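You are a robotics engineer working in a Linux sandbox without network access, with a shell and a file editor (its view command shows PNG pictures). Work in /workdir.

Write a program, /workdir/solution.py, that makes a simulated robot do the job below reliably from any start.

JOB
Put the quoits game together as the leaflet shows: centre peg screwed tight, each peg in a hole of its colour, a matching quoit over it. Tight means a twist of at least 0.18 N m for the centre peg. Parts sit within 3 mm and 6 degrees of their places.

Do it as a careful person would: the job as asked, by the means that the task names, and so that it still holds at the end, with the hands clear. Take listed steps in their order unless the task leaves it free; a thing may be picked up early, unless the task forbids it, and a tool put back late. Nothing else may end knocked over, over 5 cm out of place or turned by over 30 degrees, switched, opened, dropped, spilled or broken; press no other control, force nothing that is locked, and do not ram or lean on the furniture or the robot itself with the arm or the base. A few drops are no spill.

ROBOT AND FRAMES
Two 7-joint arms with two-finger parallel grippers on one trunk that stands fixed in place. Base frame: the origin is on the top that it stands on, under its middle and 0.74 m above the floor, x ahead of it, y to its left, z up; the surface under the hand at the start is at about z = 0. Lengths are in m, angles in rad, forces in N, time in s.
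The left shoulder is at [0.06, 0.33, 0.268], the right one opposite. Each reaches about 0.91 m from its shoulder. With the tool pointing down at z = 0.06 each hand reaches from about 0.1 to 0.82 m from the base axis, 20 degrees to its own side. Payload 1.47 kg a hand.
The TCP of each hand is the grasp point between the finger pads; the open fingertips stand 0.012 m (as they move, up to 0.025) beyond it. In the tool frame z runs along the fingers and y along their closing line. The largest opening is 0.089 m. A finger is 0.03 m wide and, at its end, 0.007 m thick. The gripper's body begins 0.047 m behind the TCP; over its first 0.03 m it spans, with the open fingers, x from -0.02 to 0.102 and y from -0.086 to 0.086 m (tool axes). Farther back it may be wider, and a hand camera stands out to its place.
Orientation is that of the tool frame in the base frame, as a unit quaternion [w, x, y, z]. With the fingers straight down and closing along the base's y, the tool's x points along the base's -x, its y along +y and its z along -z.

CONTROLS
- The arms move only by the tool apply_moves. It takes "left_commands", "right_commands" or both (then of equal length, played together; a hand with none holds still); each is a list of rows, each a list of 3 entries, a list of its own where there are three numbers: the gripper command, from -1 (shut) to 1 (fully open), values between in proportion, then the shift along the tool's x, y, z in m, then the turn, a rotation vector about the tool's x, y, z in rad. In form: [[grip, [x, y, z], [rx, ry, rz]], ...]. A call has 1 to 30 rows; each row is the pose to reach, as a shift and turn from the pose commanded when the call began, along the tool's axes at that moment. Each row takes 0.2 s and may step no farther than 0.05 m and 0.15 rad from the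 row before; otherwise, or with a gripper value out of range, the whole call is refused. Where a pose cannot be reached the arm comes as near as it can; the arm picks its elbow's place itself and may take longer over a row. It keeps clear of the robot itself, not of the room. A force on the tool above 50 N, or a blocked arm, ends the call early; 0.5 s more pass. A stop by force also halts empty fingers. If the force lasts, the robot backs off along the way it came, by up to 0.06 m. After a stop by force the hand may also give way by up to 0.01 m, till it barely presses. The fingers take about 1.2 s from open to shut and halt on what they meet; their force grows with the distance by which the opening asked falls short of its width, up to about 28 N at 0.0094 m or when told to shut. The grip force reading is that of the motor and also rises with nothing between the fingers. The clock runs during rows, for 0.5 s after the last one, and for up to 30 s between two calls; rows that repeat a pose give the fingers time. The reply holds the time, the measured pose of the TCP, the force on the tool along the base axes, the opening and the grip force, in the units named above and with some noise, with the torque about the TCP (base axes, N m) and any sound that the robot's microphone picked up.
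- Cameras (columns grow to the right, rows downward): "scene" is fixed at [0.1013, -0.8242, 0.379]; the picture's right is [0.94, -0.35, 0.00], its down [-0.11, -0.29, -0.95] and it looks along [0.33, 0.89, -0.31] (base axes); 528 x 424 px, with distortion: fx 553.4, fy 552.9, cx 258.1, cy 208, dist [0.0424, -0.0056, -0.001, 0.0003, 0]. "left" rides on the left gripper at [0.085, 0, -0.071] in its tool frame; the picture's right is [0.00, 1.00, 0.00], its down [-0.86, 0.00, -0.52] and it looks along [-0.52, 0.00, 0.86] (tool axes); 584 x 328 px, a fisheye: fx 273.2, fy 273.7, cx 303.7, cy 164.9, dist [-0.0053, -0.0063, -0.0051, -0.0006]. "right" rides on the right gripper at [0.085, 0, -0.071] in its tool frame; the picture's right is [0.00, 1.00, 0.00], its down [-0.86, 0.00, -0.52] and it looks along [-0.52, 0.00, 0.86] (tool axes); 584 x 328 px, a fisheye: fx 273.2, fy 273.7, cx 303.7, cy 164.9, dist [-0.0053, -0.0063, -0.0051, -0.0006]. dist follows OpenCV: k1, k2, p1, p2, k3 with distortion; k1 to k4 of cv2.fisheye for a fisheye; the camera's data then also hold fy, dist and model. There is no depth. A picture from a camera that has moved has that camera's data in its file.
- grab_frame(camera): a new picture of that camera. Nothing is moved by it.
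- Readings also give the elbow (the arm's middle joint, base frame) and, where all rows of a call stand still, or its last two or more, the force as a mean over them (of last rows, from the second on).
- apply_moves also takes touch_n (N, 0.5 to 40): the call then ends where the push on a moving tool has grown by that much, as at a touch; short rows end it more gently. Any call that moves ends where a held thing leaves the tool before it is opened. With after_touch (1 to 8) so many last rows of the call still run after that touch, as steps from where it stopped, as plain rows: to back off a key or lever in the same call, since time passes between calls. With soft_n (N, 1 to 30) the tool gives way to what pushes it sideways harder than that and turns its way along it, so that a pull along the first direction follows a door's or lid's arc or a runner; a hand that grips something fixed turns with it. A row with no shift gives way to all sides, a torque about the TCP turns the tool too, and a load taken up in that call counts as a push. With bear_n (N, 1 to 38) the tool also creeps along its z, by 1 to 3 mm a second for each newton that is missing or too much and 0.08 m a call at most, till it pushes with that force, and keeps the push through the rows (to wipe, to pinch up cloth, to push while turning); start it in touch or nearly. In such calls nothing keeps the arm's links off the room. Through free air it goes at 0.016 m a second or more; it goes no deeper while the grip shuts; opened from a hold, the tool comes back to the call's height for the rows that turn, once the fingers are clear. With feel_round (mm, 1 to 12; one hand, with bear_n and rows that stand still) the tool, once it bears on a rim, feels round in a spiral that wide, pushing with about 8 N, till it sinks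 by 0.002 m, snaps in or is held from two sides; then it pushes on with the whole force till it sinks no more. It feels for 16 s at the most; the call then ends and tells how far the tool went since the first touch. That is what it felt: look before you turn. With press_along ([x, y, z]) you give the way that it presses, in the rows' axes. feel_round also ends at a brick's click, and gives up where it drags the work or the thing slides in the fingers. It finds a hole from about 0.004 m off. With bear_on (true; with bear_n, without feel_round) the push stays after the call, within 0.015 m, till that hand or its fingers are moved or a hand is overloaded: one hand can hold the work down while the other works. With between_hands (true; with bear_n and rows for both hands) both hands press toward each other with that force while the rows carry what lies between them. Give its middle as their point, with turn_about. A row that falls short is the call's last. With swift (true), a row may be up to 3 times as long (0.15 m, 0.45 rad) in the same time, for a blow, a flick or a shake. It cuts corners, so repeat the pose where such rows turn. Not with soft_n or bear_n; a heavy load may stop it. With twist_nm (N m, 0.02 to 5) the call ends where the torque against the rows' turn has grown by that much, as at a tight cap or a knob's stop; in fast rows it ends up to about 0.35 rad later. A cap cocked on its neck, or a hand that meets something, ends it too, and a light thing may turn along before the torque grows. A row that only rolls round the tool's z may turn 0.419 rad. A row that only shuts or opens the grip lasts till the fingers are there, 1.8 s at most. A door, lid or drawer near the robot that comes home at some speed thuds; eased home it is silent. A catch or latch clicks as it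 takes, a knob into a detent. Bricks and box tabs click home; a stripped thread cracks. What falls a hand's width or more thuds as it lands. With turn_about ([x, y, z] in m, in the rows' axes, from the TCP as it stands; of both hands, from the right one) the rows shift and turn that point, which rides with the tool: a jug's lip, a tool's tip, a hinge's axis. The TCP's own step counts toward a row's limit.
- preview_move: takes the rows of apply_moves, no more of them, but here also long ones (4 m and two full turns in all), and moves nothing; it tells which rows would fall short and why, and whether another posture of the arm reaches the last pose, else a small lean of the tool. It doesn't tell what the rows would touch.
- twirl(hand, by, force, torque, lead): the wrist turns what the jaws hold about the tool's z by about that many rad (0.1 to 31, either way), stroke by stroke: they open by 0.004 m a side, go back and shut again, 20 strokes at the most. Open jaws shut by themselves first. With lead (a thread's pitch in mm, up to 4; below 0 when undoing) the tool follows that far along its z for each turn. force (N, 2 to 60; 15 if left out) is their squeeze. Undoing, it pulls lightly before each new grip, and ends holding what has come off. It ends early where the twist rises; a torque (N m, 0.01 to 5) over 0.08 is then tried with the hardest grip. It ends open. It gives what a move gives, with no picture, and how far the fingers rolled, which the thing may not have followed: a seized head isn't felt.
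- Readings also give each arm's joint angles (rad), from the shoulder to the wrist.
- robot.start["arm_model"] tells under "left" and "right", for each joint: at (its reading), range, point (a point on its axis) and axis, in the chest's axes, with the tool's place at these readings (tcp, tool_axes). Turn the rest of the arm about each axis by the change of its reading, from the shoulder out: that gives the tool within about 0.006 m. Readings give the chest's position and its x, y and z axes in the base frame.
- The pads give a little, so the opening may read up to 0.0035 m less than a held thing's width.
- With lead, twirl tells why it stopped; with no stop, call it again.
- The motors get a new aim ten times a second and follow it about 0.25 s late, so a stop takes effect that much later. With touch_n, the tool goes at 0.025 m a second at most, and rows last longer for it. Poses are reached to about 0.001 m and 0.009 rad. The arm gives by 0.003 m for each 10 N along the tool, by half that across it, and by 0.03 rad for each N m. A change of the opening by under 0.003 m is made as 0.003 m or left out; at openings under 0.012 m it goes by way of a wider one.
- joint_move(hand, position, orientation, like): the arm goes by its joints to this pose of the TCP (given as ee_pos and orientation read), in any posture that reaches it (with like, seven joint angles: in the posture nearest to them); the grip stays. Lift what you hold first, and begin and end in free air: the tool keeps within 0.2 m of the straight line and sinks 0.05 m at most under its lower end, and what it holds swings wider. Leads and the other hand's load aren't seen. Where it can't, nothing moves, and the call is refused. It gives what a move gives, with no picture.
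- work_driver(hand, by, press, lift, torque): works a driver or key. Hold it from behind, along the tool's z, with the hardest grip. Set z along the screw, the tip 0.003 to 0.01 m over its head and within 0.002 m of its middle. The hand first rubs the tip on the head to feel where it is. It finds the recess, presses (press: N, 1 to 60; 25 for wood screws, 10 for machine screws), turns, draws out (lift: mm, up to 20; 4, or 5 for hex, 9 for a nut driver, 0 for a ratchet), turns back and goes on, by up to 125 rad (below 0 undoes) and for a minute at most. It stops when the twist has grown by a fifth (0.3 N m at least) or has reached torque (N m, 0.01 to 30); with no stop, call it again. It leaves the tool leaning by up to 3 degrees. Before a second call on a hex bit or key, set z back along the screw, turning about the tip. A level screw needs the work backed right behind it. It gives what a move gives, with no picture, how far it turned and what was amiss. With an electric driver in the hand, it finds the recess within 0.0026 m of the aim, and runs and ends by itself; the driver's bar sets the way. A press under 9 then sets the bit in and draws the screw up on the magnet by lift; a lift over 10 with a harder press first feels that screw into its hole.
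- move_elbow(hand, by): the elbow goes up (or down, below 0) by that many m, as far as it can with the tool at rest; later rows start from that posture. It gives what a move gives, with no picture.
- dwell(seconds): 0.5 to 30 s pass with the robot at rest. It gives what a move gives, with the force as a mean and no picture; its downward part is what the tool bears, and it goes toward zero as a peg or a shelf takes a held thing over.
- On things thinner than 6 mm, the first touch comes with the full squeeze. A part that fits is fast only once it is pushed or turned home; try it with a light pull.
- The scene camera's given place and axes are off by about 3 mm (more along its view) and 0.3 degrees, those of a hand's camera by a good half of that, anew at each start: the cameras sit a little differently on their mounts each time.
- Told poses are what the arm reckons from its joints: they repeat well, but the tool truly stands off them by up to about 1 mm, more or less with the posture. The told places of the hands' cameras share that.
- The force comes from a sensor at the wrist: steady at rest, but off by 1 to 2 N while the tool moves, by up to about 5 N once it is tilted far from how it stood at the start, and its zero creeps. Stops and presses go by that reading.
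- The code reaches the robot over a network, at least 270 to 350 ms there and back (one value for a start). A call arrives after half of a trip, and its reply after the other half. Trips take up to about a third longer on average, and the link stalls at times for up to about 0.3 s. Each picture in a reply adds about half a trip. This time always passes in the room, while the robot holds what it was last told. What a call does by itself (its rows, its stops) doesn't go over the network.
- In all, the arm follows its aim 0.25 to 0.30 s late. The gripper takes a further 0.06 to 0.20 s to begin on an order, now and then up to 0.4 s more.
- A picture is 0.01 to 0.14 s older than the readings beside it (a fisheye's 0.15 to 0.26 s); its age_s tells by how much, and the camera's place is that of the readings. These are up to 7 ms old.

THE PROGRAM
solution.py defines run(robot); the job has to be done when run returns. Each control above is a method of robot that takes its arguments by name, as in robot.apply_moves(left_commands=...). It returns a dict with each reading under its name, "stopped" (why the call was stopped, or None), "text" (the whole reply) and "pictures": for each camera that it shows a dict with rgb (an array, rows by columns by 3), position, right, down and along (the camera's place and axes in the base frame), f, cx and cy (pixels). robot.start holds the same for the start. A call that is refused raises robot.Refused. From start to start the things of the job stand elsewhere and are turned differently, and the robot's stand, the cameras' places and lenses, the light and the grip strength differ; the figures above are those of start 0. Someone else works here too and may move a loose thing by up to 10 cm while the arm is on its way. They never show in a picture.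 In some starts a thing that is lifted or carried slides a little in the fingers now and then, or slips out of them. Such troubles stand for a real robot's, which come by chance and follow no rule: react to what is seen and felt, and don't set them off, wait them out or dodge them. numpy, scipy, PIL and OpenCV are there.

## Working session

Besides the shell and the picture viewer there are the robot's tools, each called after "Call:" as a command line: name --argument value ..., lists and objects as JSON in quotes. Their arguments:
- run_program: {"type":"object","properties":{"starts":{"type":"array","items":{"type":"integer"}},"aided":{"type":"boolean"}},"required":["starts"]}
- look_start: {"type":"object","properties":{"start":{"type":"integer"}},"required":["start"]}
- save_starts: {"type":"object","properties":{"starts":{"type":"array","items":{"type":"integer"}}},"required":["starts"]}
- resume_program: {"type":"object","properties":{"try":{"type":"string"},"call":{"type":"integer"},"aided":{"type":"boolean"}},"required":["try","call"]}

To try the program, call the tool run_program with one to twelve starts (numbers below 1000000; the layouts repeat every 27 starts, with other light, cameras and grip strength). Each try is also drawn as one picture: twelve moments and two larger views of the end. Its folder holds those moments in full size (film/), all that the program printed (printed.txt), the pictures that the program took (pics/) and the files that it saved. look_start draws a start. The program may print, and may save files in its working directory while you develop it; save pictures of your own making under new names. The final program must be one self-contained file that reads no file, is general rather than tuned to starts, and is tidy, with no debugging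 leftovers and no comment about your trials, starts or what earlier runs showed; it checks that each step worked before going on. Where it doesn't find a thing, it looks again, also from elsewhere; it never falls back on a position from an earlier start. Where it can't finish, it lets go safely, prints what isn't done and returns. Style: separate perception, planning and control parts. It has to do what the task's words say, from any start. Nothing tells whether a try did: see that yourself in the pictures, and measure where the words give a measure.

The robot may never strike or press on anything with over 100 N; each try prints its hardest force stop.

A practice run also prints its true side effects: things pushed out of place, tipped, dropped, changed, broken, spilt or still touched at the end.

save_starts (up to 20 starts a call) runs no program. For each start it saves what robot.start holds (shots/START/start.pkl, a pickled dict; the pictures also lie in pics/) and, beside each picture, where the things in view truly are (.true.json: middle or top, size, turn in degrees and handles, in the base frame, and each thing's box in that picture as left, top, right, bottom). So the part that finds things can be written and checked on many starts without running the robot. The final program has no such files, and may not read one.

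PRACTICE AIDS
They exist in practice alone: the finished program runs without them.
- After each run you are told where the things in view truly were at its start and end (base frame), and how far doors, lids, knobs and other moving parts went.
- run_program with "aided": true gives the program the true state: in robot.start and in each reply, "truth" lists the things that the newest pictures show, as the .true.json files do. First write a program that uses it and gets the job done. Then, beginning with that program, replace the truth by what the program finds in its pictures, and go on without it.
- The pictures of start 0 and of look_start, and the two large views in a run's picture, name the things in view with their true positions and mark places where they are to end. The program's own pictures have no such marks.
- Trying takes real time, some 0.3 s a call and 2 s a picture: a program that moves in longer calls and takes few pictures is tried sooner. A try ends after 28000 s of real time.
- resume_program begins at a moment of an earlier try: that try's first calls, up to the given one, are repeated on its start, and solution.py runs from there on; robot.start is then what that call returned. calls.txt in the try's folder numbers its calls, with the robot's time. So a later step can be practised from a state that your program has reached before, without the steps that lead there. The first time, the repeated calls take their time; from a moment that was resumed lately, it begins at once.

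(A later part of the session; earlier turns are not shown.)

```bash
cd /workdir && cat src/60_plan* src/70_site*
```

```text
# =============================================================================
# PLANNING
# =============================================================================

# ---- Grips ------------------------------------------------------------------

WIDTH = {"bar": BAR[1], "quoit": 2 * QUOIT_TUBE, "peg": 2 * PEG_RADIUS, "centre peg": 2 * CENTRE_RADIUS}
OPENING = {"bar": 0.066, "quoit": 0.032, "peg": 0.038, "centre peg": 0.046}
RELEASE = {"bar": 0.058, "quoit": 0.021, "peg": 0.032, "centre peg": 0.04}
PALM = 0.047  # how far behind the TCP the gripper's body begins
LIFT = 0.105
STROKE = 4.4  # how far the wrist turns the centre peg at a time
NO_BALLS = np.zeros((0, 4))


def on_a_peg(part):
    return part.kind == "quoit" and part.pose[2, 3] > 0.01


def opening_for(part):
    return RELEASE[part.kind] if on_a_peg(part) else OPENING[part.kind]


def holds(part, gap):
    """Whether shut fingers at this opening have the part between them; the pads give a little."""
    return -0.0045 < gap - WIDTH[part.kind] < (0.0065 if part.kind == "quoit" else 0.003)


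def centred(part, planned, tool):
    """The grip once the shutting fingers have centred and squared the part."""
    error = inverse(tool) @ nearest_same(part, part.pose, tool @ planned) @ inverse(planned)
    return shift(error[0, 3], 0, error[2, 3]) @ turn(y=rotvec(error)[1]) @ planned


def resting_pose(part):
    """The pose into which a part settles when it is let go of."""
    x, y, z = part.pose[:3, 3]
    if part.lying:
        return lying_pose(part, *part.middle[:2], np.arctan2(part.pose[1, 2], part.pose[0, 2]))
    levels = {"bar": [0.0], "peg": [0.0, BAR[2] - TENON_LENGTH]}.get(part.kind, [0.0, BAR[2]])
    return flat_pose(x, y, heading(part.pose), min(levels, key=lambda level: abs(level - z)))


def low_grip(part, pose, point, yaw, degrees):
    """Fingers on a part that lies on the table, their lowest corner just clear of it."""
    pitch, tip = np.radians(degrees), finger_reach(WIDTH[part.kind])
    axes = tool_down(yaw, pitch)
    x, y, _ = point - carry(axes, [-0.016 * np.clip(degrees / 45, -1, 1), 0, tip])
    return inverse(shift(x, y, 0.002 + tip * np.cos(pitch) + 0.016 * abs(np.sin(pitch))) @ axes) @ pose


def wall_radius(degrees):
    """From a held quoit's middle to that of the fingers; the more upright the inner pad, the longer the chord it spans."""
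    return QUOIT_RADIUS - 0.0022 + 0.0012 * ramp(abs(degrees), 0, 45)


def grips_of(part):
    """Ways to hold a part, as (cost, the part's pose in the tool frame), the cheapest first."""
    if part.kind == "bar":  # beside the middle, which has to stay free for the other bar
        grips = [(far + facing + tilt, low_grip(part, shift(), np.array([x, 0, 0]), yaw, degrees))
                 for x, far in ((-0.045, 0), (-0.07, 1.5)) for yaw, facing in ((0, 0), (np.pi, 0.6))
                 for degrees, tilt in ((0, 0), (22, 0.4), (-22, 0.8), (40, 1.2))]
    elif part.kind == "quoit":  # by its wall, tilted so that the hand passes beside the peg
        grips = [(cost, low_grip(part, shift(), np.array([0, side * wall_radius(degrees), 0]), 0, degrees))
                 for degrees, cost in ((50, 0), (58, 0.6), (35, 0.8), (0, 0.9), (20, 1.0), (-22, 1.4)) for side in (1, -1)]
    elif part.lying:  # from the head's side, so that it can be stood up
        pose = lying_pose(part)
        grips = [(cost, low_grip(part, pose, carry(pose, [0, 0, 0.64 * part.rod[1]]), yaw, degrees))
                 for yaw, degrees, cost in ((np.pi, 45, 0), (np.pi, 55, 0.3), (np.pi, 35, 0.6),
                                            (np.pi, 0, 1), (0, 0, 1), (0, 35, 1.5))]
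    else:
        grips = [(cost, inverse(shift(z=0.07) @ tool_down(0, np.radians(degrees)) @ shift(z=-0.007)))
                 for degrees, cost in ((0, 0), (18, 0.7), (-18, 1.0), (36, 1.6), (-36, 2.2))]
    return sorted(grips, key=lambda grip: grip[0])


def same_poses(part, pose):
    """The poses in which a part looks the same as in this one."""
    count = 2 if part.kind == "bar" else 1 if part.at(pose).lying else 24
    return pose @ flat_poses([[0, 0]], np.arange(count) * 2 * np.pi / count)


class HoleSearch:
    """The odds on where a hole is, round its measured place, after the touches that missed it."""

    def __init__(self):
        steps = np.linspace(-0.003, 0.003, 31)
        self.offsets = lattice(steps, steps, [0])[:, :2].reshape(31, 31, 2)
        self.odds = (1 + np.sum(self.offsets ** 2, axis=-1) / 0.0009 ** 2) ** -2

    def missed(self, offset):
        self.odds *= 0.15 + 0.85 * ramp(np.linalg.norm(self.offsets - offset, axis=-1), 0.0003, 0.0007)

    def best(self):
        return self.offsets.reshape(-1, 2)[np.argmax(ndimage.gaussian_filter(self.odds, 2.0))]


def gap_between(centres, radii, others, other_radii):
    """Least gap between each of a stack of sphere sets and another set, or the same stack of sets."""
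    squares = (np.sum(centres ** 2, axis=-1)[..., None] + np.sum(others ** 2, axis=-1)[..., None, :]
               - 2 * centres @ np.swapaxes(others, -1, -2))
    return np.min(np.sqrt(np.maximum(squares, 0)) - radii[:, None] - other_radii, axis=(-2, -1))


# ---- Postures and paths -----------------------------------------------------

PARK_SHAPES = ((-0.45, 0, 1.25, 0, 2.1, 0), (0.2, 0, 0.75, 0, 1.5, 0), (-0.3, 0, 1.8, 0, 1.6, 0))  # joints 2 to 7
AT_REST = 0.15  # an arm whose joints are this close to a rest, in all, stays as it is


class Space:
    """The room that one arm has: solids, spheres of the other arm, the table and the arm itself."""
    LINK_MARGIN = 0.01

    def __init__(self, arm, solids, spheres):
        self.arm, self.solids, self.spheres = arm, solids, spheres
        self.bounds = [np.abs(s.pose[:3, :3]) @ s.half + s.rounding for s in solids]

    def room_for(self, centres, radii):
        room = np.full(len(centres), 0.05)
        low, high = (centres - radii[:, None]).min(axis=1), (centres + radii[:, None]).max(axis=1)
        for solid, bound in zip(self.solids, self.bounds):
            near = np.all((low - 0.05 < solid.pose[:3, 3] + bound) & (high + 0.05 > solid.pose[:3, 3] - bound), axis=1)
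            if near.any():
                room[near] = np.minimum(room[near], np.min(solid.distance(centres[near]) - radii, axis=1))
        return np.minimum(room, gap_between(centres, radii, self.spheres[:, :3], self.spheres[:, 3]))

    def hand_room(self, poses, tool_balls):
        """Clearance of the hand alone; its fingertips may come down to the table."""
        centres = tool_balls[:, :3] @ poses[:, :3, :3].transpose(0, 2, 1) + poses[:, None, :3, 3]
        floor = np.min(centres[..., 2] - 1.15 * tool_balls[:, 3], axis=1) + 0.0005
        own = self.arm.link_balls[self.arm.ball_link == 0]
        room = np.minimum(self.room_for(centres, tool_balls[:, 3]), gap_between(centres, tool_balls[:, 3], own[:, :3], own[:, 3]))
        return np.minimum(room, np.where(floor > 0, floor + 0.012, floor))

    def arm_room(self, postures, tool_balls):
        """Clearance of the links from everything, and of the hand from the links."""
        centres, radii = self.arm.spheres(postures, tool_balls)
        link = np.r_[self.arm.ball_link, np.full(len(tool_balls), 7)]
        moving, outer, inner = (link > 1) & (link < 7), link > 4, link < 3
        own = gap_between(centres[:, outer], radii[outer], centres[:, inner], radii[inner])
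        floor = np.min(centres[:, moving, 2] - radii[moving], axis=1)
        return np.min([own, floor, self.room_for(centres[:, moving], radii[moving])], axis=0) - self.LINK_MARGIN

    def room(self, postures, tool_balls):
        postures = np.atleast_2d(postures)
        return np.minimum(self.arm_room(postures, tool_balls), self.hand_room(self.arm.tool(postures), tool_balls))


def awkwardness(arm, postures):
    """Cost of postures: a swung elbow, a flipped or straight wrist, a stretched arm, joints near their stops."""
    _, _, twist, elbow, wrist, bend, roll = postures.T
    to_stop = np.minimum(postures - arm.limits[:, 0], arm.limits[:, 1] - postures)
    return (0.7 * twist ** 2 + 0.2 * wrist ** 2 + 0.04 * roll ** 2 + 1.5 * (bend < 0) + 2 * ramp(elbow, 1.2, 0.55)
            + 2 * ramp(np.abs(bend), 0.45, 0.1) + np.sum(ramp(to_stop, 0.45, 0.1), axis=1))


def find_path(space, start, goal, tool_balls, random):
    """Postures between which the arm can go straight, in its joints, from start to goal."""
    arm, ends = space.arm, np.array([start, goal])
    nodes = [ends]
    for rise in (0.05, 0.12, 0.22):
        raised, missing = arm.follow(ends, shift(z=rise) @ arm.tool(ends))
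        nodes.append(raised[missing < 0.02])
    mixed, stretched, folded = start + random.uniform(-0.1, 1.1, (3, 100, 1)) * (goal - start)
    mixed += random.normal([0, -0.25, 0, -0.1, 0, 0.2, 0], [0.35, 0.35, 0.15, 0.4, 0.3, 0.4, 0.6], mixed.shape)
    stretched[:, 1:6] = random.normal([-0.4, 0, 1.3, 0, 1.6], [0.25, 0.2, 0.35, 0.5, 0.5], (100, 5))
    folded[:, 1:6] = random.normal([-0.6, 0, 2.25, 0, 1.4], [0.25, 0.1, 0.2, 0.3, 0.25], (100, 5))
    mixed = np.vstack([mixed, stretched, folded])
    end_room = np.minimum(space.room(ends, tool_balls) - 0.002, 0.02)
    end_balls = arm.spheres(ends, tool_balls)[0]

    def passable(a, b):
        reach = np.abs(b - a) @ [0.8, 0.8, 0.5, 0.6, 0.3, 0.35, 0.2]
        postures = np.linspace(a, b, int(reach / 0.025) + 2)
        from_ends = np.linalg.norm(arm.spheres(postures, tool_balls)[0][:, None] - end_balls, axis=-1).max(axis=-1)
        needed = np.minimum(np.min(end_room + 0.12 * np.maximum(from_ends - 0.03, 0), axis=1), 0.02)
        return np.all(space.room(postures, tool_balls) > needed)

    if passable(start, goal):
        return [goal]
    nodes = np.vstack(nodes + [mixed[space.room(mixed, tool_balls) > 0.025]])
    nodes = nodes[(np.arange(len(nodes)) < 2) | arm.within_limits(nodes)]
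    lengths = np.linalg.norm((nodes[:, None] - nodes) * [1.5, 1.5, 1, 1, 0.6, 0.6, 0.3], axis=-1) + 0.3
    tried = set()
    while len(tried) < 600:
        before = csgraph.dijkstra(lengths, indices=0, return_predecessors=True)[1]
        if before[1] < 0:
            break
        route = [1]
        while route[0] != 0:
            route.insert(0, before[route[0]])
        for a, b in zip(route, route[1:]):
            if (a, b) not in tried and not passable(nodes[a], nodes[b]):
                lengths[a, b] = lengths[b, a] = 0
            tried |= {(a, b), (b, a)}
            if not lengths[a, b]:
                break
        else:
            return list(nodes[route[1:]])
    return None


def legs_of(arm, start, goal):
    """Splits a joint move so that on each leg the tool stays near its straight line."""
    points = arm.tool(np.linspace(start, goal, 9))[:, :3, 3]
    strays = np.linalg.norm(points - np.linspace(points[0], points[-1], 9), axis=1).max()
    if strays < 0.1 and points[:, 2].min() > min(points[[0, -1], 2]) - 0.025:
        return [goal]
    return legs_of(arm, start, (start + goal) / 2) + legs_of(arm, (start + goal) / 2, goal)


@dataclass
class Reach:
    """A way for a hand to come straight down to a pose."""
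    hand: str
    contact: np.ndarray
    lift: float
    posture: np.ndarray  # above the contact pose by `lift`
    trail: np.ndarray  # the postures from there on, of which the other arm has to keep clear
    tool_balls: np.ndarray
    cost: float
    grip: np.ndarray = None


def other_hand(hand):
    return HANDS[hand == "left"]


def cheapest(reaches):
    return min((reach for reach in reaches if reach), key=lambda reach: reach.cost, default=None)


class Planner:
    """Plans moves among `parts`, from the arms' present `postures`; it keeps both lists by reference."""

    def __init__(self, arms, room, parts, postures):
        self.arms, self.room, self.parts, self.postures = arms, room, parts, postures
        self.fixtures = mast_solids() + room.solids() + [s for arm in arms.values() for s in foot_solids(arm)]
        self.attempt, self.failures = None, []  # the contact pose tried last, and those that went wrong
        self.random = np.random.default_rng(0)
        self.parks = {hand: np.vstack([self.parks_of(hand, shape) for shape in PARK_SHAPES]) for hand in HANDS}

    def parks_of(self, hand, shape):
        """Rests of one shape to which the arm can turn freely from above the table."""
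        arm = self.arms[hand]
        parks = np.array([[yaw, *shape] for yaw in np.linspace(-2.8, 2.8, 33)])
        runs, _ = ndimage.label(self.space(hand, []).room(parks, hand_balls(FULL_GAP)) > 0.025)
        distances = np.linalg.norm(arm.tool(parks)[:, :3, 3] - self.room.table[:3, 3], axis=1)
        return parks[(runs > 0) & (runs == runs[np.argmin(distances + 9 * (runs == 0))])]

    def space(self, hand, parts, other_posture=None):
        """Without a posture, only the column of the other arm counts."""
        other = self.arms[other_hand(hand)]
        if other_posture is None:
            spheres = np.vstack([other.link_balls[other.ball_link == 0], balls(other.shoulder - [[0, 0, 0.06], [0, 0, 0]], 0.07)])
        else:
            centres, radii = other.spheres(other_posture, hand_balls(FULL_GAP))
            spheres = np.c_[centres[0], radii + 0.005]
        return Space(self.arms[hand], self.fixtures + [s for part in parts for s in part.solids()], spheres)

    def avoid_last_attempt(self):
        if self.attempt is not None:
            self.failures.append(self.attempt)
        self.attempt = None

    def others(self, part):
        return [other for other in self.parts if other is not part]

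    def parks_beside(self, hand, trail, tool_balls):
        """Rests for the other arm that are clear of these postures, the best first: its present one, if that will do."""
        other = other_hand(hand)
        arm, parks = self.arms[other], self.parks[other]
        own, own_radii = self.arms[hand].spheres(trail, tool_balls)
        centres, radii = arm.spheres(parks, hand_balls(FULL_GAP))
        gaps = np.min([gap_between(centres, radii, step, own_radii) for step in own], axis=0)
        effort = np.abs(parks - self.postures[other]).sum(axis=1)
        costs = 0.15 * effort - np.abs(arm.tool(parks)[:, 1, 3]) - 0.5 * (effort < AT_REST) + 6 * ramp(gaps, 0.1, 0.02)
        return [parks[k] for k in np.argsort(costs) if gaps[k] > 0.02]

    def reach(self, hand, contacts, costs, gaps, parts, load=NO_BALLS, lifts=(LIFT,), spin=0.0):
        """The cheapest of the contact poses that the hand can come down to, or None.

        `gaps` are the openings that the hand will have there, `load` the spheres of what it takes
        or brings, and `spin` how far it will roll each way about its z.
        """
        arm, space = self.arms[hand], self.space(hand, parts)
        empty = np.vstack([hand_balls(gap) for gap in gaps])
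        laden = np.vstack([empty, load])
        costs = np.broadcast_to(costs, len(contacts))
        for failure in self.failures:
            costs = costs + 1.5 * (np.max(np.abs(contacts - failure) * [1, 1, 1, 10], axis=(1, 2)) < 0.4)
< truncated 54 characters >.35, -0.35, 0.75, -0.75, 1.2, -1.2))
        best = None
        for extra, lift in enumerate(lifts if len(index) else ()):
            room = np.full(len(contacts), -1.0)
            alive = np.unique(index)
            room[alive] = space.hand_room(contacts[alive], empty)
            heights = np.linspace(0, lift, int(lift / 0.02) + 1)[1:]
            for height in heights:
                alive = alive[room[alive] > 0.002]
                if len(alive):
                    raised = shift(z=height) @ contacts[alive]
                    room[alive] = np.minimum(room[alive], space.hand_room(raised, laden if height > 0.03 else empty))
            totals = (costs[index] + 0.8 * extra + 2 * ramp(room[index], 0.014, 0.002) + awkwardness(arm, postures)
                      + 0.04 * np.abs(postures - self.postures[hand]).sum(axis=1) + 2 * bool(spin) * np.abs(postures[:, 6]))
            order = [k for k in np.argsort(totals) if room[index[k]] > 0.002]
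            if order:
                order = np.array(order)[space.arm_room(postures[order], empty) > 0]
            for k in order[:12]:
                if best and best.cost <= totals[k]:
                    break
                contact = contacts[index[k]]
                ways = [[shift(z=height) @ contact for height in np.linspace(0, lift, 3)]]
                ways += [[contact @ turn(z=roll) for roll in np.linspace(0, side * spin, 7)] for side in (1, -1) if spin]
                trails = [self.trail(space, postures[k], way, empty) for way in ways]
                if all(trail is not None for trail in trails) and self.parks_beside(hand, np.vstack(trails), laden):
                    tight = ramp(space.arm_room(np.vstack(trails), empty).min(), 0.02, 0)
                    best = cheapest([best, Reach(hand, contact, lift, trails[0][-1], np.vstack(trails), laden, totals[k] + tight)])
        return best

    @staticmethod
    def trail(space, posture, poses, tool_balls):
        """The postures that the arm passes when its rows lead through these poses, if it has room."""
        trail = []
        for pose in poses:
            (reached,), missing = space.arm.follow(posture, pose)
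            if missing[0] > 0.001 or (trail and np.abs(reached - posture)[:6].max() > 0.7):
                return None
            posture = reached
            trail.append(posture)
        trail = np.array(trail)
        fine = space.arm.within_limits(trail).all() and trail[:, 3].min() > 0.55 and space.room(trail, tool_balls).min() > 0
        return trail if fine else None

    def picking(self, hand, part, grip, parts=None):
        reach = self.reach(hand, same_poses(part, part.pose) @ inverse(grip), 0.0, (opening_for(part), WIDTH[part.kind]),
                           self.others(part) if parts is None else parts, moved_balls(grip, part.balls()),
                           (LIFT,) if on_a_peg(part) else (LIFT, 0.06))
        return reach and replace(reach, grip=grip)

    def placing(self, hand, part, grip, goals, parts=None, spin=0.0):
        poses = np.concatenate([same_poses(part, goal) for goal in goals])
        reach = self.reach(hand, poses @ inverse(grip), 0.0, (RELEASE[part.kind],),
                           self.others(part) if parts is None else parts, moved_balls(grip, part.balls()), spin=spin)
        return reach and replace(reach, grip=grip)

    def turning(self, peg, parts=None):
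        """The way to hold the centre peg from above with room for a whole stroke."""
        return cheapest(self.placing(hand, peg, grips_of(peg)[0][1], [peg.pose], parts, STROKE / 2) for hand in HANDS)

    def transfer(self, part, goals, hands=HANDS, parts=None):
        """The best way to take a part with which the same hand can bring it to one of the goals."""
        best = None
        for cost, grip in grips_of(part):
            for hand in hands:
                if best and best.cost < cost + (2.0 if part.kind == "quoit" else 0.5):
                    return best
                pick = self.picking(hand, part, grip, parts)
                place = pick and self.placing(hand, part, grip, goals, parts)
                if place:
                    best = cheapest([best, replace(pick, cost=cost + pick.cost + place.cost)])
        return best

    def still_fits(self, reach, contact, part, tool_balls):
        """Whether a reach also serves for a contact pose that a closer look has corrected."""
        change = inverse(reach.contact) @ contact
        if np.linalg.norm(change[:3, 3]) > 0.025 or np.linalg.norm(rotvec(change)) > 0.2:
            return False
        way = np.array([shift(z=height) @ contact for height in np.linspace(0, reach.lift, 6)])
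        return self.space(reach.hand, self.others(part)).hand_room(way, tool_balls).min() > 0

    def picking_cost(self, hand, part):
        """What it costs this hand to take the part, with only tall neighbours in the way."""
        tall = [other for other in self.others(part) if other.kind in ("peg", "holder")]
        best = np.inf
        for cost, grip in grips_of(part):
            reach = cost + 0.5 < best and self.picking(hand, part, grip, tall)
            if reach:
                best = min(best, cost + reach.cost)
        return best

    def viewing(self, target, height, avoid=()):
        """A pose from which a hand's camera has a free view of a point, unlike the eyes in `avoid`."""
        poses, costs = [], []
        for yaw in np.arange(12) * np.pi / 6:
            for pitch, cost in ((0.3, 0), (0, 0.2), (0.7, 0.3), (-0.25, 1.0), (1.15, 1.2)):
                for distance in (height, 1.4 * height):
                    poses.append(shift(*target) @ tool_down(yaw, pitch) @ shift(*-(EYE + distance * GAZE)))
                    costs.append(cost + 2 * (distance / height - 1))
        poses, costs = np.array(poses), np.array(costs)
        eyes = poses[:, :3, :3] @ EYE + poses[:, :3, 3]
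        sight = eyes[:, None] + np.linspace(0, 0.85, 12)[:, None] * (target - eyes[:, None])
        for eye in avoid:
            costs = costs + 4 * ramp(np.linalg.norm(eyes - eye, axis=1), 0.15, 0.03)
        reaches = []
        for hand in HANDS:
            arm = self.arms[hand]
            columns = arm.link_balls[arm.ball_link < 2]
            free = np.minimum(self.space(hand, []).room_for(sight, np.zeros(12)),
                              gap_between(sight, np.zeros(12), columns[:, :3], columns[:, 3])) > 0.012
            if free.any():
                reaches.append(self.reach(hand, poses[free], costs[free], (FULL_GAP,), self.parts, lifts=(0.0,)))
        return cheapest(reaches)

    def path(self, hand, goal, tool_balls, parts):
        space = self.space(hand, parts, self.postures[other_hand(hand)])
        path = space.room(goal, tool_balls)[0] > -0.003 and find_path(space, self.postures[hand], goal, tool_balls, self.random)
        if not path:
            raise NoWay(f"the {hand} arm finds no free way")
        return [leg for a, b in zip([self.postures[hand]] + path, path) for leg in legs_of(self.arms[hand], a, b)]
# ---- Where to build, and where to put things aside --------------------------

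def footprint():
    """Discs that cover the finished game, seen from above."""
    arm = np.array([[0.05, 0, 0, 0.03], [HOLE_OFFSET, 0, 0, QUOIT_RADIUS + QUOIT_TUBE]])
    return np.vstack([moved_balls(turn(z=quarter * np.pi / 2), arm) for quarter in range(4)])


def plan_gap(poses, spheres, others):
    """Gap, seen from above, between `spheres` at each of the poses and other spheres."""
    centres = spheres[:, :3] @ poses[:, :3, :3].transpose(0, 2, 1) + poses[:, None, :3, 3]
    return gap_between(centres[..., :2], spheres[:, 3], others[:, :2], others[:, 3])


def fixed_shadow(planner):
    """Discs that cover the robot's feet and the leaflet."""
    leaflet = balls(lattice(np.linspace(-0.18, 0.18, 9), [-0.065, 0, 0.065], [0]), 0.04)
    return np.vstack([balls([[0, 0, 0], [-0.06, 0, 0]], 0.07), moved_balls(planner.room.leaflet, leaflet)]
                     + [balls(arm.shoulder, 0.1) for arm in planner.arms.values()])


def in_the_way(site, part):
    """Whether a loose part has to go before the bars can be laid. The upper bar only has to let the lower one in."""
    if part.name == "lower bar" or part.kind == "peg" and not part.lying:
        return False
    needed = part.balls() if part.kind == "bar" else footprint()
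    return plan_gap(site[None], needed, part.placed_balls())[0] < 0.012


def table_places(planner, inset, cell=0.025):
    places = lattice(np.arange(-0.4, 0.9, cell), np.arange(-1.0, 1.0, cell), [0])
    return places[planner.room.inset(places) > inset]


def strain(planner, hand, points):
    """Cost of working at points with the fingers straight down: none at a comfortable distance."""
    shoulder = planner.arms[hand].shoulder[:2]
    distance = np.linalg.norm(points[..., :2] - shoulder, axis=-1)
    way = points[..., None, :2] + np.linspace(0, 0.8, 8)[:, None] * (shoulder - points[..., None, :2])
    past_mast = np.linalg.norm(way - [-0.08, 0], axis=-1).min(axis=-1)
    return (4 * ramp(distance, 0.33, 0.2) ** 2 + 4 * ramp(distance, 0.56, 0.73) ** 2 + 2 * ramp(past_mast, 0.17, 0.08)
            + 20 * ((distance < 0.2) | (distance > 0.72)))


def site_trouble(planner, site, peg_hands, holder):
    """Cost of the moves at a site, or infinity if a step cannot be done there."""
    game = finished_game(site)
    total = 0.0
    for count, part in reversed(list(enumerate(game))):
        there = holder + (game[:count] if part.kind != "peg" else [p for p in game[:7] if p is not part])
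        grips = grips_of(part)[:{"bar": 4, "quoit": 2}.get(part.kind, 1)]
        spin = STROKE / 2 if part.kind == "centre peg" else 0.0
        reach = cheapest(planner.placing(hand, part, grip, [part.pose], there, spin)
                         for hand in (peg_hands if part.kind == "peg" else HANDS) for _, grip in grips)
        if not reach:
            return np.inf
        total += reach.cost
    return total


def choose_site(planner):
    """The pose of the lower bar at which the game is built with the fewest and easiest moves."""
    parts = [part for part in planner.parts if part.kind != "holder"]
    holder = [part for part in planner.parts if part.kind == "holder"]
    lower = next(part for part in parts if part.name == "lower bar")
    effort = {part: {hand: planner.picking_cost(hand, part) for hand in HANDS} for part in parts}
    sites = np.concatenate([lower.pose[None], flat_poses(table_places(planner, 0.16), np.arange(6) * np.pi / 12)])
    fixed = np.vstack([fixed_shadow(planner)] + [part.placed_balls() for part in holder])
    room = plan_gap(sites, footprint(), fixed)
    costs = 3 * ramp(room, 0.1, 0.01) ** 2 + 2 * ramp(planner.room.inset(sites[:, :3, 3]), 0.22, 0.16) + 100 * (room < 0.01)
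    costs[1:] += 2.0
    holes = circle(HOLE_OFFSET, count=4) @ sites[:, :3, :3].transpose(0, 2, 1) + sites[:, None, :3, 3]
    at_holes = {hand: strain(planner, hand, holes).mean(axis=1) for hand in HANDS}
    at_middle = {hand: strain(planner, hand, sites[:, :3, 3]) for hand in HANDS}
    for part in parts:
        work = at_holes if part.kind in ("peg", "quoit") else at_middle
        direct = np.min([work[hand] + min(effort[part][hand], 30) for hand in HANDS], axis=0)
        passed_on = np.minimum(*work.values()) + min(*effort[part].values(), 30) + (25 if part.kind == "peg" else 3)
        costs += np.minimum(direct, passed_on)
        if part is not lower and part.kind != "peg":
            gap = plan_gap(sites, footprint(), part.placed_balls())
            costs += 2.5 * (gap < 0.02) + 0.7 * ramp(gap, 0.06, 0.02)
    peg_hands = [hand for hand in HANDS if all(effort[part][hand] < np.inf for part in parts if part.kind == "peg")] or HANDS
    best, best_cost = None, np.inf
    for _ in range(30):
        k = np.argmin(costs)
        if costs[k] + 3 > best_cost or costs[k] == np.inf:
            break
        site = sites[k]
        if k and abs(wrap(heading(site) - heading(lower.pose), np.pi)) > np.pi / 4:
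            site = site @ turn(z=np.pi / 2)
        total = costs[k] + 0.4 * site_trouble(planner, site, peg_hands, holder)
        if total < best_cost:
            best, best_cost = site, total
        turned = np.abs(wrap(np.arctan2(sites[:, 1, 0], sites[:, 0, 0]) - heading(site), np.pi / 2))
        costs[(np.linalg.norm(sites[:, :2, 3] - site[:2, 3], axis=1) < 0.04) & (turned < 0.3)] = np.inf
    if best is None:
        raise Trouble("there is no place on the table at which both arms can build the game")
    return best


def free_spots(planner, part, site, hands, upright=False):
    """Poses on the bare table, clear of the game's place, at which these hands can work on a part."""
    places = table_places(planner, 0.07)
    local = lying_pose(part) if part.is_rod and not upright else np.eye(4)
    turns = 1 if part.kind == "quoit" or upright else 12
    poses = flat_poses(places, np.arange(turns) * (np.pi if part.kind == "bar" else 2 * np.pi) / turns, local)
    taken = np.vstack([fixed_shadow(planner), moved_balls(site, footprint())] + [p.placed_balls() for p in planner.others(part)])
    middles = poses[:, :3, :3] @ carry(inverse(part.pose), part.middle) + poses[:, :3, 3]
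    costs = sum(strain(planner, hand, middles) for hand in hands) + np.linalg.norm(middles - part.middle, axis=1)
    costs += 0.5 * np.linalg.norm(middles - site[:3, 3], axis=1) + 30 * (np.linalg.norm((middles - part.middle)[:, :2], axis=1) < 0.04)
    poses, middles, costs = (array[costs < 25] for array in (poses, middles, costs))
    room = plan_gap(poses, part.balls(), taken) if len(poses) else np.zeros(0)
    ends = part.balls()[:, :3] @ poses[:, :3, :3].transpose(0, 2, 1) + poses[:, None, :3, 3]
    costs += 3 * ramp(room, 0.08, 0.02) ** 2 + np.where((room > 0.02) & (planner.room.inset(ends).min(axis=1) > 0.04), 0, np.inf)
    for _ in range(12):
        if not len(costs) or costs.min() == np.inf:
            return
        best = np.argmin(costs)
        yield poses[best]
        costs[np.linalg.norm(middles - middles[best], axis=1) < 0.05] = np.inf


def stopover(planner, part, site, goals):
    """The way to take a part and a spot to bring it to, from which it can go on to one of the goals, if any."""
    others = planner.others(part)
    points = np.array([goal[:3, 3] for goal in goals] or [part.middle])
    costs = {(taker, bringer): planner.picking_cost(taker, part) + strain(planner, bringer, points).min() + (taker != bringer)
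             for taker in HANDS for bringer in HANDS}
    for taker, bringer in sorted((pair for pair in costs if costs[pair] < 25), key=costs.get):
        for spot in free_spots(planner, part, site, {taker, bringer}, part.is_rod):
            reach = planner.transfer(part, [spot], [taker])
            if reach and (not goals or planner.transfer(part.at(spot), goals, [bringer], others)):
                return reach, spot
    return None
```

```bash
cd /workdir && cat src/80_body* src/85_work*
```

```text
# =============================================================================
# CONTROL
# =============================================================================

# ---- Plain moves ------------------------------------------------------------

class Body:
    """The robot: its newest readings, its cameras and its hands."""

    def __init__(self, robot):
        self.robot, self.readings, self.postures = robot, {}, {}
        self.arms = {name: Arm(robot.start, name) for name in HANDS}
        self.hands = {name: Hand(self, name) for name in HANDS}
        self.mounts = {camera: np.eye(4) for camera in robot.start["pictures"]}
        self.note(robot.start)

    def note(self, reply):
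        self.readings.update(reply)
        self.postures.update({name: np.array(self.readings[f"{name}_joint angles"]) for name in HANDS})

    def command(self, control, **arguments):
        """Calls one of the robot's controls; returns why it was stopped, or None."""
        try:
            reply = getattr(self.robot, control)(**arguments)
        except self.robot.Refused as refusal:
            raise Trouble(f"a move was refused ({refusal})") from refusal
        self.note(reply)
        return reply["stopped"]

    def view(self, camera, picture=None):
        """A new picture, or the given one, with the robot itself left out."""
        view = View(picture or self.robot.grab_frame(camera=camera)["pictures"][camera], self.mounts[camera])
        for name, arm in self.arms.items():
            centres, radii = arm.spheres(self.postures[name], hand_balls(self.hands[name].gap))
            view.hide(np.c_[centres[0], radii])
        view.hide(mast_balls())
        return view

    def look_round(self):
        """Views from both hand cameras while the wrists roll through most of a turn."""
        wrists = {name: self.postures[name][6] * self.arms[name].signs[6] for name in HANDS}
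        steps = {name: -np.copysign(min(1.56, (abs(wrist) + 2.85) / 3), wrist) for name, wrist in wrists.items()}
        views = {name: [] for name in HANDS}
        for _ in range(3):
            rows = {f"{name}_commands": self.hands[name].rows(np.zeros(3), steps[name] * UP, 4) for name in HANDS}
            self.command("apply_moves", twist_nm=1.5, **rows)
            for name in HANDS:
                views[name].append(self.view(name))
        return views


class Hand:
    """One arm's readings and moves. Moves that are not meant to touch anything fail if they are stopped."""

    def __init__(self, body, name):
        self.body, self.name, self.grip_order = body, name, 1.0

    def reading(self, what):
        return self.body.readings[f"{self.name}_{what}"]

    @property
    def pose(self):
        pose = shift(*self.reading("ee_pos"))
        pose[:3, :3] = Rotation.from_quat(np.roll(self.reading("orientation"), -1)).as_matrix()
        return pose

    @property
    def posture(self):
        return self.body.postures[self.name]

    @property
    def gap(self):
        return self.reading("finger_gap")

    def rows(self, way, twist, count):
        """Even steps to a shift and turn along the tool's axes, and a row of rest."""
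        shares = np.minimum(np.arange(1, count + 2) / count, 1)
        return [[self.grip_order, (share * way).tolist(), (share * twist).tolist()] for share in shares]

    def play(self, way, twist, count, **options):
        return self.body.command("apply_moves", **{f"{self.name}_commands": self.rows(way, twist, count)}, **options)

    def go(self, pose, step, **options):
        relative = inverse(self.pose) @ pose
        way, twist = relative[:3, 3], rotvec(relative)
        count = int(max(np.linalg.norm(way) / step, np.linalg.norm(twist) / 0.1)) + 1
        return self.play(way, twist, min(count, 29), **options)

    def expect_free(self, stopped):
        if stopped:
            raise Trouble(f"the {self.name} arm was {stopped}")

    def move(self, pose):
        self.expect_free(self.go(pose, 0.025))

    def rise(self, height):
        self.move(shift(z=height) @ self.pose)

    def feel_toward(self, pose, force=5.0, step=0.005):
        """Goes toward a pose; returns whether it touched something on the way."""
        return bool(self.go(pose, step, touch_n=force))

    def roll(self, angle, step, **options):
        return self.play(np.zeros(3), angle * UP, int(abs(angle) / step) + 1, **options)

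    def order_gap(self, gap):
        self.grip_order = float(np.clip(2 * gap / FULL_GAP - 1, -1, 1))

    def set_gap(self, gap):
        self.order_gap(gap)
        self.play(np.zeros(3), np.zeros(3), 1)

    def swing(self, posture):
        pose = self.body.arms[self.name].tool(posture)[0]
        orientation = np.roll(Rotation.from_matrix(pose[:3, :3]).as_quat(), 1)
        self.expect_free(self.body.command("joint_move", hand=self.name, position=pose[:3, 3].tolist(),
                                           orientation=orientation.tolist(), like=posture.tolist()))
# ---- Checked steps ----------------------------------------------------------

# Height of a part's own frame while it still stands on what it has to go into, and once it is in.
RIM = {"bar": STUD_TOP - BAR[2] / 2, "centre peg": STUD_TOP, "peg": BAR[2]}
HOME = {"bar": 0.0, "centre peg": BAR[2] + 0.004, "peg": BAR[2] - TENON_LENGTH}
TWIST_WANTED, TWIST_ENOUGH = 0.27, 0.22


class Worker:
    """Looks, takes, carries and fits parts, and checks each of these steps."""

    def __init__(self, body, scene):
        self.body, self.scene = body, scene
        self.planner = Planner(body.arms, scene.room, scene.parts, body.postures)
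        self.hand = body.hands["right"]
        self.grip = None  # the held part's pose in the tool frame

    # -- Getting there

    def swing(self, hand, posture):
        held, load = self.scene.held, NO_BALLS
        if held:
            held.pose = self.hand.pose @ self.grip
            load = moved_balls(self.grip, held.balls()) if hand is self.hand else NO_BALLS
        parts = self.planner.others(held) if hand is self.hand else self.scene.parts
        for leg in self.planner.path(hand.name, posture, np.vstack([hand_balls(hand.gap), load]), parts):
            hand.swing(leg)
            self.check_hold()

    def travel(self, reach):
        """Puts the other arm to rest and brings the hand above the contact pose."""
        hand = self.body.hands[reach.hand]
        self.planner.attempt = reach.contact
        self.make_room(hand, reach.trail, reach.tool_balls)
        self.hand = hand
        try:
            self.swing(hand, reach.posture)
        except NoWay:
            self.make_room(hand, np.vstack([np.linspace(hand.posture, reach.posture, 7), reach.trail]), reach.tool_balls)
            self.swing(hand, reach.posture)

    def make_room(self, hand, trail, tool_balls):
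        """Takes the other arm out of a hand's way; the hand itself gives way for that if it has to."""
        other = self.body.hands[other_hand(hand.name)]
        parks = self.planner.parks_beside(hand.name, trail, tool_balls)
        try:
            self.rest(other, parks)
        except NoWay:
            if not parks:
                raise
            self.rest(hand, self.planner.parks_beside(other.name, np.linspace(other.posture, parks[0], 5), hand_balls(FULL_GAP)))
            self.rest(other, parks)

    def rest(self, hand, parks):
        for park in parks[:9:3]:
            with suppress(NoWay):
                if np.abs(hand.posture - park).sum() > AT_REST:
                    self.swing(hand, park)
                return
        raise NoWay(f"the {hand.name} arm finds no way to a rest")

    def lift_clear(self):
        """Straight up, until the fingers and what they hold are above the pegs."""
        lowest = self.hand.pose[2, 3] - 0.03
        if self.scene.held:
            lowest = min(lowest, moved_balls(self.hand.pose @ self.grip, self.scene.held.balls())[:, 2].min() - 0.01)
        if lowest < 0.1:
            self.hand.feel_toward(shift(z=min(0.125 - lowest, 0.125)) @ self.hand.pose, 15.0)

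    # -- Looking

    def look(self):
        return self.body.view(self.hand.name)

    def look_at(self, point, height, avoid=()):
        reach = self.planner.viewing(point, height, avoid=avoid)
        if reach:
            self.travel(reach)
        return reach and self.look()

    def seek(self, views=()):
        """Looks from more and more places until all parts are found."""
        scene, visited = self.scene, []
        first = [] if views else [part.middle * [1, 1, 0] for part in scene.missing]
        views = list(views)
        for _ in range(14):
            known = [part for part in scene.parts if part.is_rod or part.kind == "quoit"] if first else []
            hints = scene.take_stock([view.without(known) for view in views]) if views else []
            if not set(scene.missing) - {scene.holder}:
                return
            for point in first + hints:
                if all(np.linalg.norm(point - other) > 0.1 for other in visited):
                    visited.append(point)
                    view = self.look_at(point, 0.3)
                    if view:
                        views.append(view)
                        break
        raise Trouble("not found: " + ", ".join(part.name for part in scene.missing))

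    def check_hold(self):
        part = self.scene.held
        if part and not holds(part, self.hand.gap):
            part.pose, self.scene.held = self.hand.pose @ self.grip, None
            self.scene.lose(part)
            raise Trouble(f"the {part.name} slipped out of the fingers")

    def measure_grip(self, view):
        """Finds the held part in a picture; returns whether it shows there."""
        tool, part = self.hand.pose, self.scene.held
        part.pose = tool @ self.grip
        if part.kind == "quoit":
            view = view.without([other for other in self.scene.built if other.is_rod])
            support, found = find_quoit_in_hand(view, part, tool, self.hand.reading("grip_force"))
        else:
            support, found = find_in_hand(view, part, tool)
        seen = support > (0.28 if part.kind == "quoit" else 0.4)
        if seen:
            self.grip, part.pose = inverse(tool) @ found.pose, found.pose
        return seen

    def measure_fit(self, seat):
        """Measures the seat close up, and the held part too, unless it is a peg, which doesn't show against its disc."""
        view, part = self.look(), self.scene.held
        part.pose = self.hand.pose @ self.grip
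        if part.kind != "peg":
            self.measure_grip(view)
        if not self.scene.measure_seat(view, seat) and seat.bar not in self.scene.track(view, seat.bar):
            raise Trouble(f"the {seat.bar.name} is not seen under the {part.name}")

    def correct_depth(self, height):
        """Takes a touch as the measure of how deep the held part sits in the fingers: it is at this height."""
        tool = self.hand.pose
        self.grip = inverse(tool) @ along_sight(carry(tool, EYE), tool @ self.grip, np.zeros(3), height)

    # -- Taking and letting go

    def take(self, part, reach):
        """Picks a part up. Returns False, with an empty hand, if it has been moved since the plan was made."""
        self.body.hands[reach.hand].set_gap(opening_for(part))
        self.travel(reach)
        hand = self.hand
        if part not in self.scene.track(self.look(), part):
            self.scene.lose(part)
            raise Trouble(f"the {part.name} is not where it was seen")
        contact = nearest_same(part, part.pose, reach.contact @ reach.grip) @ inverse(reach.grip)
        if not self.planner.still_fits(reach, contact, part, hand_balls(opening_for(part))):
            return False
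        hand.move(shift(z=reach.lift) @ contact)
        if hand.feel_toward(contact) and hand.pose[2, 3] > contact[2, 3] + 0.003:
            raise Trouble(f"the fingers met something on their way down to the {part.name}")
        hand.set_gap(0.0)
        if not holds(part, hand.gap):
            hand.set_gap(opening_for(part))
            hand.rise(reach.lift)
            self.scene.track(self.look(), part)
            raise Trouble(f"the fingers did not close on the {part.name}")
        self.scene.held, self.grip = part, centred(part, reach.grip, hand.pose)
        hand.rise(reach.lift)
        self.check_hold()
        return True

    def let_go(self):
        part, hand = self.scene.held, self.hand
        part.pose, self.scene.held = resting_pose(part.at(hand.pose @ self.grip)), None
        hand.set_gap(RELEASE[part.kind])
        hand.rise(LIFT)

    def aim(self, pose, height=0.0):
        """The tool's pose that brings the held part `height` above a pose like this one."""
        return shift(z=height) @ nearest_same(self.scene.held, pose, self.hand.pose @ self.grip) @ inverse(self.grip)

    def offset(self, pose):
        """Where the held part is, counted from a pose."""
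        return (self.hand.pose @ self.grip - pose)[:3, 3]

    def bring(self, seats):
        """Carries the held part to above the handiest of the seats, and returns that seat."""
        part = self.scene.held
        for _ in range(4):
            reach = self.planner.placing(self.hand.name, part, self.grip, [seat.pose for seat in seats])
            if not reach:
                break
            self.travel(reach)
            seat = min(seats, key=lambda seat: apart(seat.pose, reach.contact @ self.grip))
            view = self.look()
            gripped = self.measure_grip(view)
            seen = self.scene.track(view, seat.bar)
            if seat.bar and not (gripped and (seat.bar in seen or self.scene.measure_seat(view, seat))):
                self.planner.avoid_last_attempt()
            elif self.planner.still_fits(reach, self.aim(seat.pose), part, hand_balls(RELEASE[part.kind])):
                self.hand.move(self.aim(seat.pose, LIFT))
                return seat
        raise Trouble(f"the {part.name} cannot be brought to its place")

    def lower_to(self, pose, height):
        """Lowers the held part to above a pose; returns whether it touched something before."""
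        touched = self.hand.feel_toward(self.aim(pose, height), 4.0)
        self.check_hold()
        return touched

    def hover(self, pose, height):
        """Brings the held part exactly above a pose; the joints stick a little, so this may take a few moves."""
        for _ in range(3):
            self.hand.feel_toward(self.aim(pose, height), 6.0, 0.004)
            if np.hypot(*self.offset(pose)[:2]) < 0.0005:
                return

    def touch_down(self, pose, height):
        touched = self.hand.feel_toward(self.aim(pose, height), 2.5, 0.0012)
        self.check_hold()
        return touched

    def set_down(self, pose):
        """Lowers the held part until it rests on the table, and lets go."""
        touched = self.lower_to(pose, 0.007) or self.touch_down(pose, -0.03)
        if not touched or self.offset(pose)[2] > (0.03 if self.scene.held.is_rod else 0.012):
            self.lift_clear()
            self.scene.track(self.look())
            raise Trouble(f"the {self.scene.held.name} does not come to rest on the table")
        self.grip = inverse(self.hand.pose) @ shift(z=-self.offset(pose)[2]) @ self.hand.pose @ self.grip
        self.let_go()

    # -- Fitting

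    def lay_over_peg(self, seat):
        """Lowers the held quoit onto the bar, and lets go once it lies round the peg's axis."""
        if self.lower_to(seat.pose, 0.012) and self.offset(seat.pose)[2] > 0.025:
            raise Trouble(f"the {self.scene.held.name} met something on its way down")
        self.measure_fit(seat)
        for _ in range(3):
            self.hover(seat.pose, 0.004)
            if not self.touch_down(seat.pose, -0.008):
                raise Trouble(f"the {self.scene.held.name} found nothing to rest on")
            self.correct_depth(seat.pose[2, 3])
            self.measure_fit(seat)
            if np.hypot(*self.offset(seat.pose)[:2]) < 0.001:
                break
        self.let_go()

    def insert(self, seat):
        """Brings the held part into its seat and lets go. After a few misses it is lifted and measured anew."""
        search = HoleSearch()
        for _ in range(5):
            if self.feel_for_hole(seat, search):
                return self.let_go()
            self.hand.feel_toward(shift(z=LIFT - self.offset(seat.pose)[2]) @ self.hand.pose, 15.0)
            self.check_hold()
            self.measure_grip(self.look())
            self.hand.move(self.aim(seat.pose, LIFT))
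        raise Trouble(f"the {self.scene.held.name} does not go into its place")

    def feel_for_hole(self, seat, search):
        """A few light touches round the hole; returns whether the held part has gone all the way in."""
        kind, level = self.scene.held.kind, seat.pose[2, 3]
        rim, home = RIM[kind] - level, HOME[kind] - level
        if self.lower_to(seat.pose, rim + 0.007):
            if self.offset(seat.pose)[2] > rim + 0.025:
                raise Trouble(f"the {self.scene.held.name} met something on its way down")
            self.correct_depth(RIM[kind])
            return False
        self.measure_fit(seat)
        for _ in range(4):
            target = shift(*search.best()) @ seat.pose
            self.hover(target, rim + 0.003)
            self.touch_down(target, home - 0.004)
            height = self.offset(seat.pose)[2]
            if height < rim - 0.004:
                return self.press_home(seat, home)
            self.correct_depth(RIM[kind] + 0.3 * (height - rim))
            if height > rim + 0.002:
                break
            self.measure_fit(seat)
            search.missed(self.offset(seat.pose)[:2])
        return False

    def press_home(self, seat, home):
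        """Pushes on a part that has entered its hole, and turns it to and fro while it sticks."""
        hand = self.hand
        for yaw in (0.0, 0.02, -0.04, 0.06, -0.08):
            place = (hand.pose @ self.grip)[:3, 3]
            if yaw:
                hand.go(shift(*place) @ turn(z=yaw) @ shift(*-place) @ hand.pose, 0.002)
            hand.feel_toward(shift(z=home - 0.005 - self.offset(seat.pose)[2]) @ hand.pose, 6.0, 0.002)
            self.check_hold()
            if self.offset(seat.pose)[2] < home + 0.003:
                return True
        return False

    def confirm(self, seat, view):
        """Whether the picture shows the seat's part in its place; one that lies beside it counts as loose again."""
        if not self.scene.measure_seat(view, seat):
            return False
        support, found = self.scene.find_seated(view, seat)
        if support > 0.45 and not self.scene.is_in_place(seat, found):
            seat.part.pose, seat.part = resting_pose(found), None
            raise Trouble(f"the {found.name} does not sit right")
        return support > 0.45

    def screw_tight(self):
        """Turns the centre peg home stroke by stroke. Pressing down keeps the cross from turning along."""
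        peg, seat = self.scene.centre, self.scene.seats[2]
        reach = self.planner.turning(peg)
        if not reach:
            raise Trouble("no hand has room to turn the centre peg")
        self.body.hands[reach.hand].set_gap(OPENING[peg.kind])
        self.travel(reach)
        hand = self.hand
        if not {self.scene.lower, self.scene.upper} & set(self.scene.track(self.look(), self.scene.lower)):
            raise Trouble("the cross is not where it was seen")

        def middle():
            return shift(*(seat.pose - reach.contact @ reach.grip)[:3, 3]) @ reach.contact

        def take_hold(roll):
            hand.expect_free(hand.roll(roll - rotvec(inverse(middle()) @ hand.pose)[2], 0.4))
            self.scene.track(self.look(), self.scene.lower)
            hand.feel_toward(middle() @ turn(z=roll))
            hand.set_gap(0.0)
            if not holds(peg, hand.gap):
                hand.set_gap(OPENING[peg.kind])
                raise Trouble("the fingers did not close on the centre peg")

        def open_up():
            hand.order_gap(RELEASE[peg.kind])
            hand.play(-0.005 * UP, np.zeros(3), 1)
            hand.set_gap(RELEASE[peg.kind])

        hand.move(shift(z=LIFT) @ middle())
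        if hand.feel_toward(middle()):
            raise Trouble("the fingers met something on their way down to the centre peg")
        twist = 0.0
        for _ in range(10):
            take_hold(-STROKE / 2)
            stiff = hand.roll(STROKE, 0.25, bear_n=9, twist_nm=0.12)
            open_up()
            if stiff:
                take_hold(0.0)
                twist = self.tighten()
                open_up()
                if twist >= TWIST_ENOUGH:
                    break
        hand.rise(LIFT)
        if twist < TWIST_ENOUGH:
            raise Trouble(f"the centre peg took a twist of only {twist:.2f} N m")

    def tighten(self):
        """Turns on in small steps; returns the highest twist that the peg took."""
        zero, twists = self.hand.reading("moment")[2], []
        while len(twists) < 14 and max(twists, default=0) < TWIST_WANTED:
            self.hand.roll(0.04, 0.025, bear_n=8)
            twists.append(self.hand.reading("moment")[2] - zero)
        return max(twists)
```

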